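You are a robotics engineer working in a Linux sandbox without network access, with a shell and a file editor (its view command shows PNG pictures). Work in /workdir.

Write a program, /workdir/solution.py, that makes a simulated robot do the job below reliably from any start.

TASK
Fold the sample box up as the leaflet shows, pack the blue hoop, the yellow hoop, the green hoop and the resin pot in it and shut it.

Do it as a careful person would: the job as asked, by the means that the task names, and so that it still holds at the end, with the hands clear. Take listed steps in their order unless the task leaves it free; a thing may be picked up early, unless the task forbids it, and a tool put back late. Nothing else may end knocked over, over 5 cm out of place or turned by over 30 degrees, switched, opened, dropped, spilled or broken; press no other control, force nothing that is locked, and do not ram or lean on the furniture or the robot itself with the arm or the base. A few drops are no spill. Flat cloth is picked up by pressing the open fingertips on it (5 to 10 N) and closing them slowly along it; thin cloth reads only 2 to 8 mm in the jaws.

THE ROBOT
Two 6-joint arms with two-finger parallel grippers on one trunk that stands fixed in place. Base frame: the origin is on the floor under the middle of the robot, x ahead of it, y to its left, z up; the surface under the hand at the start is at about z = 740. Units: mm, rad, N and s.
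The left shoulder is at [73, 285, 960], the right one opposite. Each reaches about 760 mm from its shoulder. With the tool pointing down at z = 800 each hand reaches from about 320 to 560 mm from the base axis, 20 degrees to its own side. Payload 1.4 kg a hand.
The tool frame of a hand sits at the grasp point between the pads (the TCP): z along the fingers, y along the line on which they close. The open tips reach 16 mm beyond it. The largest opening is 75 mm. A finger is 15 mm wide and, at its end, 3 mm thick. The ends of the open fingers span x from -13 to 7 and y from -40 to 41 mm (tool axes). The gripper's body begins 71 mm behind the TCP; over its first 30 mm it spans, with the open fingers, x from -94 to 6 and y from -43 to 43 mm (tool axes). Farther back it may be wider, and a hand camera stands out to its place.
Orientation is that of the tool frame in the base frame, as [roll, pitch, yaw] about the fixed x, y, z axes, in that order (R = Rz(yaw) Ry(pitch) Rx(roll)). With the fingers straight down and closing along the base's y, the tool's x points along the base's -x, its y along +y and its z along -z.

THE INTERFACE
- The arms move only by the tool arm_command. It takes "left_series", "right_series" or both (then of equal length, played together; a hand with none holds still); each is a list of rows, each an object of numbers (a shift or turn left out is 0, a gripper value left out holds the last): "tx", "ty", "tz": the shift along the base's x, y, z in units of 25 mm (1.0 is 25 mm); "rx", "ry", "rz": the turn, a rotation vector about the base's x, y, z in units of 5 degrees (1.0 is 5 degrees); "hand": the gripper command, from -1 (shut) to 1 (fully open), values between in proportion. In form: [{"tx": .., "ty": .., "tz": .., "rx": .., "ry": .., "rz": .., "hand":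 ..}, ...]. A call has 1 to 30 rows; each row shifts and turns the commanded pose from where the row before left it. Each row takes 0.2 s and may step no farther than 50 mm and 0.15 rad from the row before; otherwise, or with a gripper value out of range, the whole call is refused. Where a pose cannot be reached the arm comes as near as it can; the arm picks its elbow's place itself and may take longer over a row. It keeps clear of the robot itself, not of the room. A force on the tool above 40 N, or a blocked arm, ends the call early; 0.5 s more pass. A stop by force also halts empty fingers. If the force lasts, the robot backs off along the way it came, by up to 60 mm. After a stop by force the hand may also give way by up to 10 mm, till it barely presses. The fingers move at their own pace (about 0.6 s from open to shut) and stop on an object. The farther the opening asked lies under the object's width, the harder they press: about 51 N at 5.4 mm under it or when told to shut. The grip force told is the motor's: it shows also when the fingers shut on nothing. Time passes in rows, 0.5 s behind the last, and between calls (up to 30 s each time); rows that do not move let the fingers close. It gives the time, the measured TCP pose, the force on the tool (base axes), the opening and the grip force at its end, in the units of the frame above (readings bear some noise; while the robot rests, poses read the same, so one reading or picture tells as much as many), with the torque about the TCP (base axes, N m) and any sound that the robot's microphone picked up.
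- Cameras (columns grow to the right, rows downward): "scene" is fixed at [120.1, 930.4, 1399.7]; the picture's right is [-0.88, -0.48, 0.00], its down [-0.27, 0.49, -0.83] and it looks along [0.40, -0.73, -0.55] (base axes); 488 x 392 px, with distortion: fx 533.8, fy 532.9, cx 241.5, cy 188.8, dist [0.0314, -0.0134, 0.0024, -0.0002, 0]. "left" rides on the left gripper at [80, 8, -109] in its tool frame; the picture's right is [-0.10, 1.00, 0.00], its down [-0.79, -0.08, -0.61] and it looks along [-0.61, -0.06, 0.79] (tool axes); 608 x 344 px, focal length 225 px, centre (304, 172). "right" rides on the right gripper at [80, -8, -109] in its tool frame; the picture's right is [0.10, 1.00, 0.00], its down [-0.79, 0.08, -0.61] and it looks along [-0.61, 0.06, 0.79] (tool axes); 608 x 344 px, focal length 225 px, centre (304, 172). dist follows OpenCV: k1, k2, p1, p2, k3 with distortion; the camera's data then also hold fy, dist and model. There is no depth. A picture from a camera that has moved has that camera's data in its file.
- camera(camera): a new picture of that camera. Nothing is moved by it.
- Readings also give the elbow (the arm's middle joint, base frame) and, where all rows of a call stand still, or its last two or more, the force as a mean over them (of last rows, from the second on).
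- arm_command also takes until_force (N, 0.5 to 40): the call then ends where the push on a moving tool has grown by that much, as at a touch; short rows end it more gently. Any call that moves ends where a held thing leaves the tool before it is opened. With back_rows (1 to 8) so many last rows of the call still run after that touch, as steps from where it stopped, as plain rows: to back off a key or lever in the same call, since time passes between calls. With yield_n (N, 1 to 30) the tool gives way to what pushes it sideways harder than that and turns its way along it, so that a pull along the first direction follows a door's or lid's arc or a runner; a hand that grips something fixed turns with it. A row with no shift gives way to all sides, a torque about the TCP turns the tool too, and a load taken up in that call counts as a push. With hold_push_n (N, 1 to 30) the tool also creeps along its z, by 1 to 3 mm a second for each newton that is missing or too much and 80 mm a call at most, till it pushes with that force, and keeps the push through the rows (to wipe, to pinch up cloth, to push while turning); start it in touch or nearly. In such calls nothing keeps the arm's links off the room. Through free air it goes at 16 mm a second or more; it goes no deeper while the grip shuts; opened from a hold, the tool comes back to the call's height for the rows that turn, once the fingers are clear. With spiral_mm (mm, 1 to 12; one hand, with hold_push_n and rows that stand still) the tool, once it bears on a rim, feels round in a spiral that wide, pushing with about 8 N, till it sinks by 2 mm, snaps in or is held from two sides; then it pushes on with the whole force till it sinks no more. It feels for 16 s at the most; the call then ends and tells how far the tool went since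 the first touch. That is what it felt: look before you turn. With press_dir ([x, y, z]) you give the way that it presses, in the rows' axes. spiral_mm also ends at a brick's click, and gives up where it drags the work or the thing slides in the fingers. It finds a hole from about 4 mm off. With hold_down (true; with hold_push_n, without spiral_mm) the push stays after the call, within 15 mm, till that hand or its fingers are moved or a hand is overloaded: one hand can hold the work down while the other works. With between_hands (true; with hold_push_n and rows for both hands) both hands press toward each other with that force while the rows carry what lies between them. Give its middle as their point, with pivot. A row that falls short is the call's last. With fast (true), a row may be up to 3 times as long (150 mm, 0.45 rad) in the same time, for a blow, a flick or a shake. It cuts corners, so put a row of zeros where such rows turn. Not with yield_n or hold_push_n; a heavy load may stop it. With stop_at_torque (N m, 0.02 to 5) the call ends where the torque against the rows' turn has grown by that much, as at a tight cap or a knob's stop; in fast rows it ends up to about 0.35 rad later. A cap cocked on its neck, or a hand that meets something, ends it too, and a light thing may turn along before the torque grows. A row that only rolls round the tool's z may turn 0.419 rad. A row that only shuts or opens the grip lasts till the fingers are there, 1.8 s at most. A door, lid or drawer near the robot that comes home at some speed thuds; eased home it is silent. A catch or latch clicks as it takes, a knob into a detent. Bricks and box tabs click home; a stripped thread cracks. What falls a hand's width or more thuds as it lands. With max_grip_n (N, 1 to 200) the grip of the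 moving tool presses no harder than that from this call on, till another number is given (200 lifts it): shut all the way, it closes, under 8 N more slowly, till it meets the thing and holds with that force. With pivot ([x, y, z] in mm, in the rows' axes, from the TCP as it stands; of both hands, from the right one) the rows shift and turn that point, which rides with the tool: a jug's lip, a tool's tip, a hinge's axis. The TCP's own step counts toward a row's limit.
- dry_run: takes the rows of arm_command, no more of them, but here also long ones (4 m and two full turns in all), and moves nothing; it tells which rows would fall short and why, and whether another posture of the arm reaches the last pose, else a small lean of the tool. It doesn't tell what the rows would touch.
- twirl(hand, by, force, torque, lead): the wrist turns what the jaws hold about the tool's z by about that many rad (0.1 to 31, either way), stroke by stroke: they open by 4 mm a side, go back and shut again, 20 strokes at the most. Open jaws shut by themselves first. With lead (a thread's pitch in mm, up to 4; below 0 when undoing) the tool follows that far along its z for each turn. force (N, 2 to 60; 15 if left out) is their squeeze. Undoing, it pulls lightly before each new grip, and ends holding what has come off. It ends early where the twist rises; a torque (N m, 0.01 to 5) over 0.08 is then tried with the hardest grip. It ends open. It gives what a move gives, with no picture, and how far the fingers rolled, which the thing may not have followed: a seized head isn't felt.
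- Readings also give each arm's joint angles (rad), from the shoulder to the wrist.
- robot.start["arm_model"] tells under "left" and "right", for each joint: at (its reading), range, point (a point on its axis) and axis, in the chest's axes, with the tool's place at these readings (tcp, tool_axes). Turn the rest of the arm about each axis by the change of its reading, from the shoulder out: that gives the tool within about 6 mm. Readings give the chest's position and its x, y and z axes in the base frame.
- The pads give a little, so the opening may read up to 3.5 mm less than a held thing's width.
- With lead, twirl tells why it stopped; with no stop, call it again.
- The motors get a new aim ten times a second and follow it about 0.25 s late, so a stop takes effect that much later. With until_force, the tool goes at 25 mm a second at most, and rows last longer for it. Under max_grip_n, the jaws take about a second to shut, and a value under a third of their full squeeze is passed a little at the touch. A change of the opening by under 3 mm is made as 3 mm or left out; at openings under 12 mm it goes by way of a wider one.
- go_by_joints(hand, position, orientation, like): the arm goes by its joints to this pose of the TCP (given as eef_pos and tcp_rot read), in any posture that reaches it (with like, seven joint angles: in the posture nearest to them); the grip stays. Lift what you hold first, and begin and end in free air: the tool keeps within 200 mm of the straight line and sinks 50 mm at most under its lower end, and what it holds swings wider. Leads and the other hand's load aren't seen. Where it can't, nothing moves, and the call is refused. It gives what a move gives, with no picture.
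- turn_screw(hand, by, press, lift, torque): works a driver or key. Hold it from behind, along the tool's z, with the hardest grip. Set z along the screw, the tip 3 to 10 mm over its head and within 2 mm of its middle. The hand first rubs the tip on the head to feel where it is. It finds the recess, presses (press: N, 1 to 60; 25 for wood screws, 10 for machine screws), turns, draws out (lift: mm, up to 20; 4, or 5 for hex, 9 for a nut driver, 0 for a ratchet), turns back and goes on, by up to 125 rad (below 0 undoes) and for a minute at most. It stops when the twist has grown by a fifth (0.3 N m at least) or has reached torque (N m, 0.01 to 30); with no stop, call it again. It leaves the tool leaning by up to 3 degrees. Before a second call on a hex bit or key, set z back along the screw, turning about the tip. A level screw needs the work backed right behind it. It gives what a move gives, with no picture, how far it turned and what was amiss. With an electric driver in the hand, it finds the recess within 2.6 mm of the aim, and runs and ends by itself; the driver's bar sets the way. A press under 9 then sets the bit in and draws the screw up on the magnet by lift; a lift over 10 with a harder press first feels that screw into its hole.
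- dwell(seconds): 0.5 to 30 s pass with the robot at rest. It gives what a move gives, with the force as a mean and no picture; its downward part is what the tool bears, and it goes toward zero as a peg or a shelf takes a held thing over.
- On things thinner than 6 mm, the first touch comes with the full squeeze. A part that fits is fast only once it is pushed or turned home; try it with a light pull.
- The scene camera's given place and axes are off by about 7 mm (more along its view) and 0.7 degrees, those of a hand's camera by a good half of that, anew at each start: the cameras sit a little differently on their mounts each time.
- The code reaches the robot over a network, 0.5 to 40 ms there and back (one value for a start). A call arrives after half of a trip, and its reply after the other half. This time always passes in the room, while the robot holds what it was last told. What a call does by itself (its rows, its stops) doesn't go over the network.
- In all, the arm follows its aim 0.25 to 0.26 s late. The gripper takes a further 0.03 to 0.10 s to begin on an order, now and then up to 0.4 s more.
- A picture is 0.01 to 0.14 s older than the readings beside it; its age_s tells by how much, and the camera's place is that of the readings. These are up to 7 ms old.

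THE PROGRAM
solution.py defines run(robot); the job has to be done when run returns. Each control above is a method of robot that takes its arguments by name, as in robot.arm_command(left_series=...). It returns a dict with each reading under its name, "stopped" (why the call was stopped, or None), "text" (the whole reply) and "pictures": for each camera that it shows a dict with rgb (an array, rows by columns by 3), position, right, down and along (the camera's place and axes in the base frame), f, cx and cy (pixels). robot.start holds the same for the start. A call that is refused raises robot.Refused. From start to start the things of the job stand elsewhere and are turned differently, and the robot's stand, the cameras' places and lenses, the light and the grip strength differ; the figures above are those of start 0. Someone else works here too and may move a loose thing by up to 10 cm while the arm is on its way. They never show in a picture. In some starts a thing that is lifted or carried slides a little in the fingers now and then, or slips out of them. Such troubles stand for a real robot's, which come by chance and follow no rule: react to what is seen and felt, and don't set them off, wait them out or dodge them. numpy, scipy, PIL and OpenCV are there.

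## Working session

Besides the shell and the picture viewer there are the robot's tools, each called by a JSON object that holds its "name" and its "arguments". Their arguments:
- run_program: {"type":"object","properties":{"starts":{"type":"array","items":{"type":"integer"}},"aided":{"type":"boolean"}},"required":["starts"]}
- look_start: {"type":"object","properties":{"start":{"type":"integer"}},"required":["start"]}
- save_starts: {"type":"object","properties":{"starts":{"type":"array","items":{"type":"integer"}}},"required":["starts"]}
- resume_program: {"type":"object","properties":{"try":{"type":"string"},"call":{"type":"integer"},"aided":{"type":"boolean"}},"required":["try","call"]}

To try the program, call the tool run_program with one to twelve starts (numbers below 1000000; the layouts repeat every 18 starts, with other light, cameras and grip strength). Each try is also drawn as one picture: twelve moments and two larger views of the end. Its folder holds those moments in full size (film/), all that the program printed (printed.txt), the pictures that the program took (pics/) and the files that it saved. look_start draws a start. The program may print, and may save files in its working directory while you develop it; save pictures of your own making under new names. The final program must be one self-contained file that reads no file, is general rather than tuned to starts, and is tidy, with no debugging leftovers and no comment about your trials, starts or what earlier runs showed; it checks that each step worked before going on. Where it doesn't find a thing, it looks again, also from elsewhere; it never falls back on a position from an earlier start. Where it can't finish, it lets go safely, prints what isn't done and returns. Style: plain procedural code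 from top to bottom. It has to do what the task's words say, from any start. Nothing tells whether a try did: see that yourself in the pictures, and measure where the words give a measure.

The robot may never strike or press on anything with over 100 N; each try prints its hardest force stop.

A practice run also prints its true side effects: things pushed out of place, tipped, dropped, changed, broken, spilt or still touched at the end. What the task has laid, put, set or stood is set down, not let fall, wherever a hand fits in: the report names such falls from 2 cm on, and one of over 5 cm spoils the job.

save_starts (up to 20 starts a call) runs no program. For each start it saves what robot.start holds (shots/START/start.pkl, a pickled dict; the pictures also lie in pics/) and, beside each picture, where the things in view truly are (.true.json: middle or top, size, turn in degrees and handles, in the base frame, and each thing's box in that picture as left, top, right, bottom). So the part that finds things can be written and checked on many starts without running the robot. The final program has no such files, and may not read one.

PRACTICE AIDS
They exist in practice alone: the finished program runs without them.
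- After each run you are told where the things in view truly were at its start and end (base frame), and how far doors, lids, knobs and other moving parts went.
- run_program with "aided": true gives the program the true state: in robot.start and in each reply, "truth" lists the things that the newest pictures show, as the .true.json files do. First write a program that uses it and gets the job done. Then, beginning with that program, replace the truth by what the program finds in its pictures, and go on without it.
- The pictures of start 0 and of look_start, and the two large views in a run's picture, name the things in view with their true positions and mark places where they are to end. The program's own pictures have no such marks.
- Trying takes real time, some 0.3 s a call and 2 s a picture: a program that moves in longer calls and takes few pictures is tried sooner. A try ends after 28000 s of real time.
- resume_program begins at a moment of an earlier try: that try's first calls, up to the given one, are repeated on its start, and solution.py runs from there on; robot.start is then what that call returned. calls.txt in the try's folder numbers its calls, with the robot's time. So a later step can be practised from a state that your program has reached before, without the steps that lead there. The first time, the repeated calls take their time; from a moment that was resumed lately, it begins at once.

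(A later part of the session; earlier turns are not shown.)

```bash
cd /workdir; ls; cat solution.py; cat hooks.py
```

```text
__pycache__
box.py
build.sh
cal0.pkl
cal14.pkl
dev.py
edge_chain.pkl
feas.py
fits.pkl
half.txt
hooks.py
kin.py
lg.sh
lib.py
o1.py
o2.py
o3.py
o4.py
o5.py
offline.py
old
pics
prim.py
prim2.py
runs
sheet.py
shots
show.py
snap.py
sol_keep.py
solution.py
src
start0
t1.py
t10.py
t2.py
t3.py
t4.py
t5.py
t6.py
t7.py
t8.py
t9.py
v
vis.py
import sys; sys.path.insert(0,'/workdir')
from hooks import *
from box import *
def run(robot):
    start(robot,saved=which(robot,'076','lift_inner_wall'),cheat=True)
    hand, stance, crest = state['roll'] = plan_roll()
    helper, way = OTHER[hand], roll_way(state['angles']['wall top'], *stance)
    spots = [vec(u, -np.sign(stance[0]) * v, CARD) for u in (20, 40) for v in (20, 45)]
    swept = [inner_wall_point(90, total, 52) + V * v for total in range(120, 211, 15) for v in range(-84, 85, 12)]
    _, pose = holding_pose(helper, spots, room_taken(hand, way[1::3], 50), swept)
    park(helper)
    hover(hand, *way[0][:2], 0)
    press(helper, *pose, 18)
    go(hand, way[:1], settle=True)
    go(hand, way[1:2], settle=True)
    go(hand, way[2:7], step=5)
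    go(hand, way[7:10], step=5)
    for p in way[10:]: go(hand, [p], step=5)
    grip(hand,0,12)
    save('rolled')
    tip,axes=aim_of(hand); C=vec(-70.5,tip[1],49)
    for t in (-6,-2,2):
        a=across(*stance[1:],t); go(hand,[(C+a[:,2]*(49-tip[2])+stance[1]*a[:,1]*opening_of(hand)/2,a)])
    grip(hand,0,25)
    save('squeezed')
"""dev only: logging, dumps, checkpoints"""
import sys,pickle,inspect,time,traceback,numpy as np,shutil
import box as b
np.set_printoptions(precision=1,suppress=True,linewidth=220)
H={'n':0,'truth':{},'G':None,'verbose':False}; LOG=open('log.txt','w'); shutil.copy('/workdir/box.py','box_used.py')
def short(n): return ''.join(w[0] for w in n.replace('lid wing','wing').split())
def true_angles(): return {n:t['now'] for n,t in H['truth'].items() if 'now' in t}
def true_pose():
    t=H['truth'].get('sample box')
    if not t: return None
    p=np.r_[t['centre'][:2],t['yaw']+90]
    if H['G'] is not None: e,t0=H['G']; p=np.r_[e[:2]+b.spin(b.UP*(e[2]-t0[2]))[:2,:2]@(p[:2]-t0[:2]),p[2]+e[2]-t0[2]]
    return p
def angs(): return ' '.join(f'{short(n)}={a:.0f}' for n,a in sorted(true_angles().items()) if abs(a)>.5)
def log(*a,show=False):
    print(*a,file=LOG,flush=True)
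    if show or H['verbose']: print(*a)
def caller():
    fs=[f for f in inspect.stack(0) if f.filename.endswith('box.py') or f.filename.endswith('solution.py')]
    fs=[f for f in fs if f.function not in ('command','drive','go','take')]
    return '<'.join(f'{f.function}:{f.lineno}' for f in fs[:2])
class Proxy:
    def __init__(s,r): s.r=r; s.start=r.start; s.Refused=r.Refused; s.note(r.start)
    def note(s,r):
        if 'truth' in r: H['truth'].update({t['name'].replace('sample box ',''):t for t in r['truth']})
    def __getattr__(s,name):
        def f(**kw):
            r=getattr(s.r,name)(**kw); H['n']+=1; s.note(r)
            if name=='camera':
                H['pic']=r['pictures'][kw['camera']]; return r
            old=b.state['reply']; b.state['reply']=r; out=[H['n'],f"{r['clock']:.0f}s",caller()]
            for h in b.HANDS:
                if h+'_series' in kw and 'box' in b.state:
                    p,R=b.where(h); a,Q=b.aim_of(h)
                    out+=[h[0].upper(),len(kw[h+'_series']),a,'e',p-a,'F',(r[h+'_wrist_force']@b.state['box'][1]).round(0),f"o{r[h+'_opening']:.1f} g{r[h+'_grip_force']:.0f}"]
                elif 'box' in b.state and abs(b.state[h]['push']).max()>0: out+=[h[0],(r[h+'_wrist_force']@b.state['box'][1]).round(0)]
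            txt=[l[:170] for l in r['text'].split('\n') if 'heard' in l or 'out of reach' in l]
            stop=r['stopped'] or ''; bad=stop and 'as was asked' not in stop
            log(*out,'|',angs(),*txt,stop[:90] if bad else '')
            if bad or txt: print('!',*out[:3],*txt,stop[:90] if bad else '')
            b.state['reply']=old
            return r
        return f
def snapshot(): return {k:v for k,v in b.state.items() if k not in ('robot','reply')}
_look=b.look
def look(hand):
    names=list(b.state['doubtful'])
    st=pickle.dumps(dict(snapshot(),reply={k:v for k,v in b.state['reply'].items() if k not in ('pictures','truth')})); ok=_look(hand); tp=true_pose(); ta=true_angles()
    pickle.dump(dict(state=st,hand=hand,names=names,pic=H['pic'],pose=tp,angles=ta,things=H['truth']),open(f"look{H['n']:03d}.pkl",'wb'))
    e=b.box_pose()-tp if tp is not None else 0
    log(H['n'],'LOOK',hand[0],caller(),ok,'%d %.2f'%b.state['support'],b.box_pose(),'err',e,*[f"{short(n)}={a:.0f}/{ta.get(n,0):.0f}" for n,a in b.state['angles'].items() if n in names or abs(a-ta.get(n,a))>4],show=not ok or abs(np.max(abs(e)))>3 or any(abs(b.state['angles'][n]-ta.get(n,0))>6 for n in names))
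    if H.get('cheat'):
        b.state['angles'].update({n:(a if abs(a)>.5 else 0.) for n,a in ta.items() if n in b.PANELS and abs(a-b.state['angles'][n])>5})
        if not ok: b.set_box(*tp); b.state['doubtful']=[]
        return True
    return ok
b.look=look
_choose=b.choose
def choose(*a,**k):
    r=_choose(*a,**k); log('CHOOSE',caller(),f'{r[0]:.0f}',*r[1:3],show=False); return r
b.choose=choose
def save(name):
    pickle.dump((snapshot(),H['n'],H['G'],H['truth']),open(name+'.pkl','wb')); log('SAVED',name,'call',H['n'],time.strftime('%H:%M'),f"{b.state['reply']['clock']:.0f}s",b.box_pose(),angs(),show=True)
def start(robot,saved=None,**opts):
    H.update(opts); b.begin(Proxy(robot))
    if saved:
        st,H['n'],H['G'],t=pickle.load(open('/workdir/runs/'+saved+'.pkl','rb')); b.state.update(st); H['truth']={**t,**H['truth']}
def steps(*names):
    for n in names:
        try: getattr(b,n)()
        except Exception: print(traceback.format_exc(limit=-2)); return False
        if n=='find_blank' and H['truth']:
            tp=true_pose(); H['G']=(b.box_pose(),tp); log('frame',b.box_pose()-tp,*b.state['errors'].values())
        save(n)
    return True
def which(robot,run,step):
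    """the checkpoint of this run (any start) whose clock fits best"""
    import glob,os
    c=[]
    for f in glob.glob(f'/workdir/runs/{run}*/{step}.pkl'):
        st=pickle.load(open(f,'rb'))[0]
        c.append((sum(np.linalg.norm(st[h]['command'][0]-robot.start[h+'_eef_pos']) for h in b.HANDS),f[len('/workdir/runs/'):-4]))
    print('resume',min(c)); return min(c)[1]
```

```bash
cd /workdir; cat src/p1.py
```

```text
"""Folds a mailer box from its flat blank, packs three hoops and a pot in it and shuts it.

Lengths are in mm, forces in N, joint angles in rad and all other angles in degrees. The hands' ways are
given in the box's frame: its origin lies on the table under the middle of the box's floor, u points from
the front wall to the lid, v to the left and z up. A waypoint is (fingertip, tool axes[, push[, opening]]).
"""
import itertools
import re

import cv2
import numpy as np
from scipy.ndimage import map_coordinates
from scipy.optimize import least_squares
from scipy.spatial.distance import cdist
from scipy.spatial.transform import Rotation

DEG = np.pi / 180
U, V, UP = np.eye(3)
ZERO = np.zeros(3)
DOWN = np.diag([-1., 1, -1])
TABLE = 740
HANDS = ('left', 'right')
OTHER = {'left': 'right', 'right': 'left'}
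SIDE = {'left': 1, 'right': -1}

state = {}


# ---------------------------------------------------------------- geometry

def vec(*values):
    return np.array(values, float)


def unit(vector):
    return vector / np.linalg.norm(vector, axis=-1, keepdims=True)


def sin(angle):
    return np.sin(angle * DEG)


def cos(angle):
    return np.cos(angle * DEG)


def lean(component):
    """The angle between a unit vector and the plane from which it has this component."""
    return abs(np.arcsin(np.clip(component, -1, 1))) / DEG


def spin(vector):
    """The rotation matrix of a rotation vector in degrees."""
    return Rotation.from_rotvec(vector * DEG).as_matrix()


def spin_of(matrix):
    return Rotation.from_matrix(matrix).as_rotvec() / DEG


def ray(out, angle):
    """The level direction out, raised by the angle."""
    return out * cos(angle) + UP * sin(angle)


def axes_of(closing, along=-UP):
    """Tool axes with the fingers along one direction and closing along another."""
    return np.array([np.cross(closing, along), closing, along]).T


# ---------------------------------------------------------------- the arms

LOW = vec(-2.583, -1.536, .035, -1.536, .035, -2.059)
HIGH = vec(3.019, 2.059, 3.054, 1.536, 3.107, 2.059)
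LINKS = vec(20, 264, np.hypot(245, 60), 74)
BEND = np.arctan2(60, 245)
CUFF_TO_TCP = vec(44, 0, 166.4)
TIP = vec(2.5, 0, 16)
JOINT_LAG = vec(.03, .25, .17, .72, .75, .65) * DEG
JOINT_STIFFNESS = vec(250, 250, 220, 18, 14, 9) * 1000
CAMERA_PLACE = {hand: vec(80, 7.8 * SIDE[hand], -109.2) for hand in HANDS}
CAMERA_AXES = {hand: spin(spin_of(vec((-.097 * s, -.787, -.609), (.995, -.077 * s, -.06 * s), (0, -.612, .791))))
               for hand, s in SIDE.items()}


def arm_points(hand, q):
    """Shoulder, elbow, wrist and cuff for joint angles of shape (..., 6)."""
    pitch = np.cumsum(q[..., :4] * vec(0, 1, 1, 1), -1) + vec(np.pi / 2, 0, -BEND, 0)
    out, up = np.cumsum(LINKS * np.sin(pitch), -1), np.cumsum(LINKS * np.cos(pitch), -1)
    yaw = -SIDE[hand] * q[..., :1]
    return np.stack([60 + out * np.cos(yaw), 300 * SIDE[hand] + out * np.sin(yaw), 960 + up], -1)


def forward(hand, q):
    """The TCP's pose for these joint angles."""
    s = -SIDE[hand]
    cuff = Rotation.from_euler('ZYX', np.stack([s * q[..., 0], q[..., 1:4].sum(-1), s * (q[..., 4] - np.pi / 2)], -1))
    axes = (cuff * Rotation.from_rotvec(s * q[..., 5:] * UP)).as_matrix()
    return arm_points(hand, q)[..., 3, :] + axes @ CUFF_TO_TCP, axes


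def inverse(hand, tcp, axes):
    """The joint angles for poses of the TCP."""
    s = -SIDE[hand]
    cuff = tcp - axes @ CUFF_TO_TCP - vec(60, -300 * s, 960)
    yaw = np.arctan2(cuff[..., 1], cuff[..., 0])
    ahead = np.cos(yaw)[..., None] * axes[..., 0, :] + np.sin(yaw)[..., None] * axes[..., 1, :]
    aside = np.cos(yaw)[..., None] * axes[..., 1, :] - np.sin(yaw)[..., None] * axes[..., 0, :]
    pitch = np.arctan2(ahead[..., 2], axes[..., 2, 2]) % (2 * np.pi)
    swing = -np.arcsin(np.clip(aside[..., 2], -1, 1))
    along = np.sin(pitch) * ahead[..., 0] + np.cos(pitch) * axes[..., 2, 0]
    roll = np.arctan2(np.cos(swing) * aside[..., 0] + np.sin(swing) * along,
                      np.cos(pitch) * ahead[..., 0] - np.sin(pitch) * axes[..., 2, 0])
    out = np.hypot(cuff[..., 0], cuff[..., 1]) - LINKS[0] - LINKS[3] * np.sin(pitch)
    up = cuff[..., 2] - LINKS[3] * np.cos(pitch)
    upper, fore = LINKS[1:3]
    elbow = np.arccos(np.clip((out ** 2 + up ** 2 - upper ** 2 - fore ** 2) / (2 * upper * fore), -1, 1))
    shoulder = np.arctan2(out, up) - np.arctan2(fore * np.sin(elbow), upper + fore * np.cos(elbow))
    return np.stack([s * yaw, shoulder, elbow + BEND, pitch - shoulder - elbow - BEND, np.pi / 2 + s * swing,
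                     s * roll], -1)


def sag(q):
    """How far gravity bends the joints beyond their readings."""
    fore, pitch = q[1] + q[2] - BEND, q[1:4].sum()
    return DEG * vec(0, 0, -.7 * np.sin(fore), .75 * np.sin(pitch) * np.sin(q[4]), .3 * np.cos(pitch) * np.cos(q[4]), 0)


def true_tool(hand, q, errors):
    """Where the TCP truly is. The errors are those of the joints (6), the base (3) and the camera's mount (6)."""
    tcp, axes = forward(hand, q + errors[:6] * DEG + sag(q))
    return tcp + errors[6:9], axes


def true_camera(hand, q, errors):
    tcp, axes = true_tool(hand, q, errors)
    return tcp + axes @ (CAMERA_PLACE[hand] + errors[12:]), axes @ spin(errors[9:12]) @ CAMERA_AXES[hand]


def joints_for(hand, tip, axes):
    """The joint readings at which the fingertip truly has this pose in the base frame."""
    errors = state['errors'][hand]
    q = inverse(hand, tip - axes @ TIP - errors[6:9], axes) - errors[:6] * DEG
    return q - sag(q - sag(q))


def joint_torques(hand, q, push):
    """The joint torques with which the fingertip exerts this force and torque."""
    tcp, axes = forward(hand, q + np.vstack([np.zeros(6), np.eye(6) * 1e-5]))
    tip = tcp + axes @ TIP
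    return np.c_[tip[1:] - tip[0], spin_of(axes[1:] @ axes[0].T) * DEG] @ push / 1e-5


# ---------------------------------------------------------------- moving

def to_base(point, axes):
    origin, frame = state['box']
    return origin + frame @ point, frame @ axes


def to_box(point, axes):
    origin, frame = state['box']
    return (point - origin) @ frame, frame.T @ axes


def reading(hand):
    reply = state['reply']
    return vec(*reply[hand + '_eef_pos']), Rotation.from_euler('xyz', reply[hand + '_tcp_rot']).as_matrix()


def opening_of(hand):
    return state['reply'][hand + '_opening']


def measured(hand):
    """The fingertip's true pose in the base frame."""
    tcp, axes = true_tool(hand, inverse(hand, *reading(hand)), state['errors'][hand])
    return tcp + axes @ TIP, axes


def where(hand):
    return to_box(*measured(hand))


def aim_of(hand):
    return to_box(*state[hand]['aim'])


def restart(hand):
    """Takes the measured pose as the commanded one, as the robot does after a stop."""
    state[hand] = {'command': reading(hand), 'aim': measured(hand), 'push': np.zeros(6), 'lag': np.zeros(6)}


def command(**arguments):
    reply = state['reply'] = state['robot'].arm_command(**arguments)
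    state['clicks'] += sum(line.count('click') for line in reply['text'].split('\n') if 'heard' in line)
    return reply


def gripper_value(opening):
    return float(np.clip(opening / 37.5 - 1, -1, 1))


def grip(hand, opening, force=200):
    """Opens or shuts the fingers and gives the opening they come to."""
    command(**{hand + '_series': [{'hand': gripper_value(opening)}]}, max_grip_n=force)
    return opening_of(hand)


def subdivide(hand, way, step, turn):
    """Cuts a way into small steps in the base frame."""
    (tip, axes), push, opening = state[hand]['aim'], state[hand]['push'], opening_of(hand)
    steps = []
    for point in way:
        new_tip, new_axes = to_base(*point[:2])
        new_push = np.r_[point[2] if len(point) > 2 else ZERO, ZERO][:6]
        new_push = (new_push.reshape(2, 3) @ state['box'][1].T).ravel()
        new_opening = point[3] if len(point) > 3 else opening
        twist = spin_of(new_axes @ axes.T)
        count = 1 + int(max(np.linalg.norm(new_tip - tip) / step, np.linalg.norm(twist) / turn,
                            np.linalg.norm((new_push - push)[:3]) / 4))
        for k in np.arange(1, count + 1) / count:
            steps.append((tip + (new_tip - tip) * k, spin(twist * k) @ axes, push + (new_push - push) * k,
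                          opening + (new_opening - opening) * k if len(point) > 3 else None))
        tip, axes, push, opening = new_tip, new_axes, new_push, new_opening
    return steps


def row_for(hand, tip, axes, push, opening):
    """The next row. It leads the soft joints by their friction and by what the push bends them."""
    arm = state[hand]
    q = joints_for(hand, tip, axes)
    arm['lag'] = np.clip(arm['lag'] + (q - joints_for(hand, *arm['aim'])) / (.25 * DEG), -1, 1)
    q = q + JOINT_LAG * arm['lag'] + joint_torques(hand, q, push) / JOINT_STIFFNESS
    tcp, turned = forward(hand, np.clip(q, LOW + vec(0, 0, BEND, 0, 0, 0) + .005, HIGH - .005))
    shift, twist = tcp - arm['command'][0], spin_of(turned @ arm['command'][1].T)
    scale = 1 / max(1, np.linalg.norm(shift) / 49, np.linalg.norm(twist) / 8.4)
    arm.update(command=(arm['command'][0] + shift * scale, spin(twist * scale) @ arm['command'][1]),
               aim=(tip, axes), push=push)
    row = dict(zip(('tx', 'ty', 'tz', 'rx', 'ry', 'rz'), map(float, np.r_[shift / 25, twist / 5] * scale)))
    return row if opening is None else dict(row, hand=gripper_value(opening))


def drive(ways, step=25, turn=5.2, opening=None, settle=False, **options):
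    """Moves one hand or both along their ways, and raises an error where they are held up.

    An opening is asked for in the first row. With settle the way ends in free air, and what the joints fall
    short there is made up for from then on.
    """
    steps = {hand: subdivide(hand, way, step, turn) for hand, way in ways.items()}
    count, done = max(map(len, steps.values())), 0
    while done < count:
        series = {}
        for hand in ways:
            points = (steps[hand] + steps[hand][-1:] * count)[done:min(count, done + 30)]
            series[hand + '_series'] = rows = [row_for(hand, *point) for point in points]
            if opening is not None and not done:
                rows[0]['hand'] = gripper_value(opening)
        reply = command(**series, **options)
        stop = reply['stopped'] or ''
        short = [hand for hand in ways if hand + ' hand out of reach' in reply['text']]
        missed = max([np.linalg.norm(reading(hand)[0] - state[hand]['command'][0]) for hand in short], default=0)
        for hand in HANDS:
            if hand in ways and "row's line" in stop:
                state[hand]['command'][0][2], state[hand]['aim'][0][2] = reading(hand)[0][2], measured(hand)[0][2]
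            elif stop and (hand in ways or hand + ' hand' in stop) or hand in short:
                restart(hand)
        released = re.search(r'row (\d+).*left the tool', stop)
        if 'as was asked' in stop:
            return
        if missed > 30 or stop and not released and "row's line" not in stop:
            raise RuntimeError(f'the arm was held up ({stop or "out of reach"})')
        done += max(1, int(released[1])) if released else 30
    for hand in ways if settle else ():
        wanted, read, told = forward(hand, joints_for(hand, *state[hand]['aim'])), reading(hand), state[hand]['command']
        state[hand]['command'] = (told[0] + .7 * (read[0] - wanted[0]),
                                  spin(.7 * spin_of(read[1] @ wanted[1].T)) @ told[1])


def go(hand, way, **options):
    drive({hand: way}, **options)


def parking_pose(hand):
    return to_box(vec(300, 330 * SIDE[hand], 930), DOWN)


def joint_way(hand, goal, detour):
    """The poses of a way by the joints that bends toward the parking pose and is never under its lower end."""
    start, errors = aim_of(hand), state['errors'][hand]
    first, last, parked = (joints_for(hand, *to_base(*pose)) for pose in (start, goal, parking_pose(hand)))
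    shares = np.linspace(0, 1, 41)[:, None]
    straight = first + (last - first) * shares
    joints = straight + detour * np.sin(np.pi * shares) * (parked - straight) * (1, 1, 1, 1, 1, 0)
    tcp, axes = forward(hand, joints)
    pace = np.max([abs(np.diff(joints, axis=0)).max(1) / .11, np.linalg.norm(np.diff(tcp, axis=0), axis=1) / 35,
                   np.linalg.norm(spin_of(axes[1:] @ axes[:-1].swapaxes(1, 2)), axis=1) / 6.5], 0)
    pace, way = np.r_[0, np.cumsum(pace)], []
    for share in np.linspace(0, pace[-1], int(pace[-1]) + 2)[1:-1]:
        tcp, axes = true_tool(hand, vec(*[np.interp(share, pace, column) for column in joints.T]), errors)
        tip, axes = to_box(tcp + axes @ TIP, axes)
        way.append((vec(tip[0], tip[1], max(tip[2], min(start[0][2], goal[0][2]))), axes))
    return way + [goal]


def travel(hand, tip, axes, opening=None):
    """Goes by the joints to a pose in free air, round the other arm."""
    def gap(way):
        own = room_taken(hand, way, 75)
        return (cdist(own[:, :3], other[:, :3]) - own[:, 3:] - other[:, 3]).min()

    other = room_taken(OTHER[hand], [aim_of(OTHER[hand])], opening_of(OTHER[hand]))
    enough = min(30, gap([aim_of(hand), (tip, axes)]) - 3)
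    way = max((joint_way(hand, (tip, axes), detour) for detour in (0, .25, .5, .75, 1)),
              key=lambda way: min(gap(way), enough))
    options = {} if opening is None else {'opening': opening, 'max_grip_n': 200}
    go(hand, way, step=45, turn=8, settle=True, **options)


def rise(hand, height):
    tip, axes = aim_of(hand)
    if tip[2] < height - 20:
        go(hand, [(vec(tip[0], tip[1], height), axes)])


def hover(hand, tip, axes, opening=None, height=75):
    """Brings the hand over a pose, above the walls of the box."""
    rise(hand, min(height, 75))
    travel(hand, vec(tip[0], tip[1], height), axes, opening)


def park(hand):
    """Takes the hand out of the other's way."""
    if np.linalg.norm(aim_of(hand)[0] - parking_pose(hand)[0]) > 30:
        rise(hand, 110)
        travel(hand, *parking_pose(hand))


def touch(hand, tip, axes):
    """Lowers the fingertip until it meets something and gives how far above this pose that was."""
    go(hand, [(tip + UP * 8, axes)], step=15, settle=True)
    go(hand, [(tip - UP * 6, axes)], step=3, until_force=3)
    return where(hand)[0][2] - tip[2]


def let_go(hand, height=75):
    """Takes a pressing fingertip off, straight up from where it has got to."""
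    tip, axes = where(hand)
    go(hand, [(tip + UP * 5, axes), (vec(tip[0], tip[1], height), axes)], step=15, settle=True)


def withdraw():
    """Opens the fingers a little, draws them back along themselves and parks both hands, the higher one first."""
    hands = sorted(HANDS, key=lambda hand: -where(hand)[0][2])
    for hand in hands:
        restart(hand)
        tip, axes = where(hand)
        if tip[2] < 140:
            grip(hand, opening_of(hand) + 12)
            go(hand, [(tip + unit(UP - axes[:, 2]) * 60, axes)], step=12)
    for hand in hands:
        park(hand)


# ---------------------------------------------------------------- choosing a way

TIP_CORNERS = vec((-4.5, -2, 0), (-4.5, 2, 0), (4, -2, 0), (4, 2, 0))
STIFF_LINE = unit(CUFF_TO_TCP + TIP)
GRID_ORIGIN, GRID_STEP, GRID_SIZE = vec(0, -500, 700), 10, (80, 100, 65)
ATTITUDES = np.array([spin(vec(sin(way), -cos(way), 0) * tilt) @ spin(UP * roll) @ DOWN
                      for tilt in range(0, 61, 5)
                      for way in np.linspace(0, 360, max(1, int(sin(tilt) * 72)), endpoint=False)
                      for roll in range(0, 360, 10)])


def overhang(axes, direction):
    """How far the end of the shut fingers stands out from the fingertip in this direction."""
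    return (TIP_CORNERS @ axes.T @ direction).max()


def hand_spheres(opening):
    """Spheres (x, y, z, radius) that fill the fingers, the gripper and its camera, from the fingertip."""
    spheres = []
    for back in (8, 18, 30, 44, 58, 72, 87):
        radius = 1 + .1 * back
        spheres += [(x, s * (opening / 2 + radius), 16 - back, radius) for s in (1, -1)
                    for x in np.linspace(6.5 - radius, radius - 2 - .95 * back, 2 + back // 22)]
    spheres += [(x, y, -88, 18) for x in (-78, -44, -10) for y in (-36, 0, 36)]
    spheres += [(-44, 0, -120, 36), (-44, 0, -166, 36), (80, 0, -109, 22), (50, 0, -115, 12), (22, 0, -118, 12)]
    return vec(*spheres) - np.r_[TIP, 0]


def postures(hand, tips, axes, opening=None):
    """For poses in the box's frame: how far the joints are from their limits, or the arm's spheres."""
    (origin, frame), errors = state['box'], state['errors'][hand]
    tips, axes = origin + tips @ frame.T, frame @ axes
    q = inverse(hand, tips - axes @ TIP - errors[6:9], axes) - errors[:6] * DEG
    if opening is None:
        return np.minimum(np.minimum(q - LOW, HIGH - q).min(-1), (q[..., 2] - BEND) / 2 - .1)
    shape, joints = hand_spheres(opening), arm_points(hand, q) + errors[6:9]
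    share = np.maximum(0, 1 - abs(np.r_[0:1:.2, 1:2:1 / 6, 2, 2.5][:, None] - np.arange(4)))
    wrist, cuff = joints[..., 2:3, :], joints[..., 3:, :]
    across_arm = np.cross(UP, joints[..., :1, :] - vec(60, 300 * SIDE[hand], 960) - errors[6:9])
    motor = cuff + unit(np.cross(cuff - wrist, across_arm)) * vec([38], [74])
    centres = np.concatenate([tips[..., None, :] + shape[:, :3] @ axes.swapaxes(-1, -2), share @ joints, motor], -2)
    radii = np.r_[shape[:, 3], [38] * (len(share) - 2), 48, 42, 34, 34]
    return np.concatenate([centres, np.broadcast_to(radii[:, None], centres.shape[:-1] + (1,))], -1)


def room_taken(hand, way, opening=0):
    """The spheres that the arm fills along a way."""
    return postures(hand, vec(*[p[0] for p in way]), vec(*[p[1] for p in way]), opening).reshape(-1, 4)


def obstacles(*spheres):
    """A grid of the distances from these spheres, up to 90 mm."""
    grid = np.full(GRID_SIZE, 90.)
    for *centre, radius in np.vstack(spheres):
        cell, reach = (centre - GRID_ORIGIN) / GRID_STEP, (radius + 90) / GRID_STEP
        window = tuple(map(slice, *np.clip([cell - reach, cell + reach + 1], 0, GRID_SIZE).astype(int)))
        x, y, z = ((index - middle) ** 2 for index, middle in zip(np.ogrid[window], cell))
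        grid[window] = np.minimum(grid[window], np.sqrt(x + y + z) * GRID_STEP - radius)
    return grid


def cheapest(hand, tips, axes, costs, avoid=None, opening=0, margin=.15, room=15):
    """Of n ways, as tips (n, k, 3) and axes (n, k, 3, 3), the cheapest: its cost and its index.

    Coming near a joint limit, the table, the robot's stand or the obstacles to avoid adds to the cost.
    """
    shape = (len(costs), max(tips.shape[-2], axes.shape[-3]), 3)
    tips, axes = np.broadcast_to(tips, shape), np.broadcast_to(axes, shape + (3,))
    spare = postures(hand, tips, axes).min(1)
    costs = costs + 300 * np.maximum(0, margin - spare) + 1000 * (spare < 0)
    best = (np.inf, 0)
    for some in np.array_split(np.argsort(costs), 1 + len(costs) // 100):
        if costs[some[0]] > best[0]:
            break
        spheres = postures(hand, tips[some], axes[some], opening).reshape(len(some), -1, 4)
        x, _, z, radius = spheres.transpose(2, 0, 1)
        gaps = np.minimum(z - TABLE, np.hypot(np.maximum(0, x - 156), np.maximum(0, z - 850)))
        gaps = np.where(radius > 9.9, gaps, np.inf)
        if avoid is not None:
            cells = ((spheres[..., :3] - GRID_ORIGIN) / GRID_STEP).transpose(2, 0, 1)
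            gaps = np.minimum(gaps, map_coordinates(avoid, cells, order=1, cval=90))
        gaps = (gaps - radius).min(1)
        total = costs[some] + 2 * np.maximum(0, room - gaps) + 3 * np.maximum(0, 8 - gaps)
        best = min(best, (total.min(), some[total.argmin()]))
    return best


def choose(hands, options, make_way, cost, **limits):
    """Tries the hands with every combination of options; gives the best's cost, hand, options and way."""
    combinations = list(itertools.product(*options))
    ways = [make_way(*combination) for combination in combinations]
    tips, axes = (vec(*[[point[i] for point in way] for way in ways]) for i in (0, 1))
    costs = vec(*[cost(*combination) for combination in combinations])
    (total, index), hand = min((cheapest(hand, tips, axes, costs, **limits), hand) for hand in hands)
    return total, hand, combinations[index], ways[index]
```

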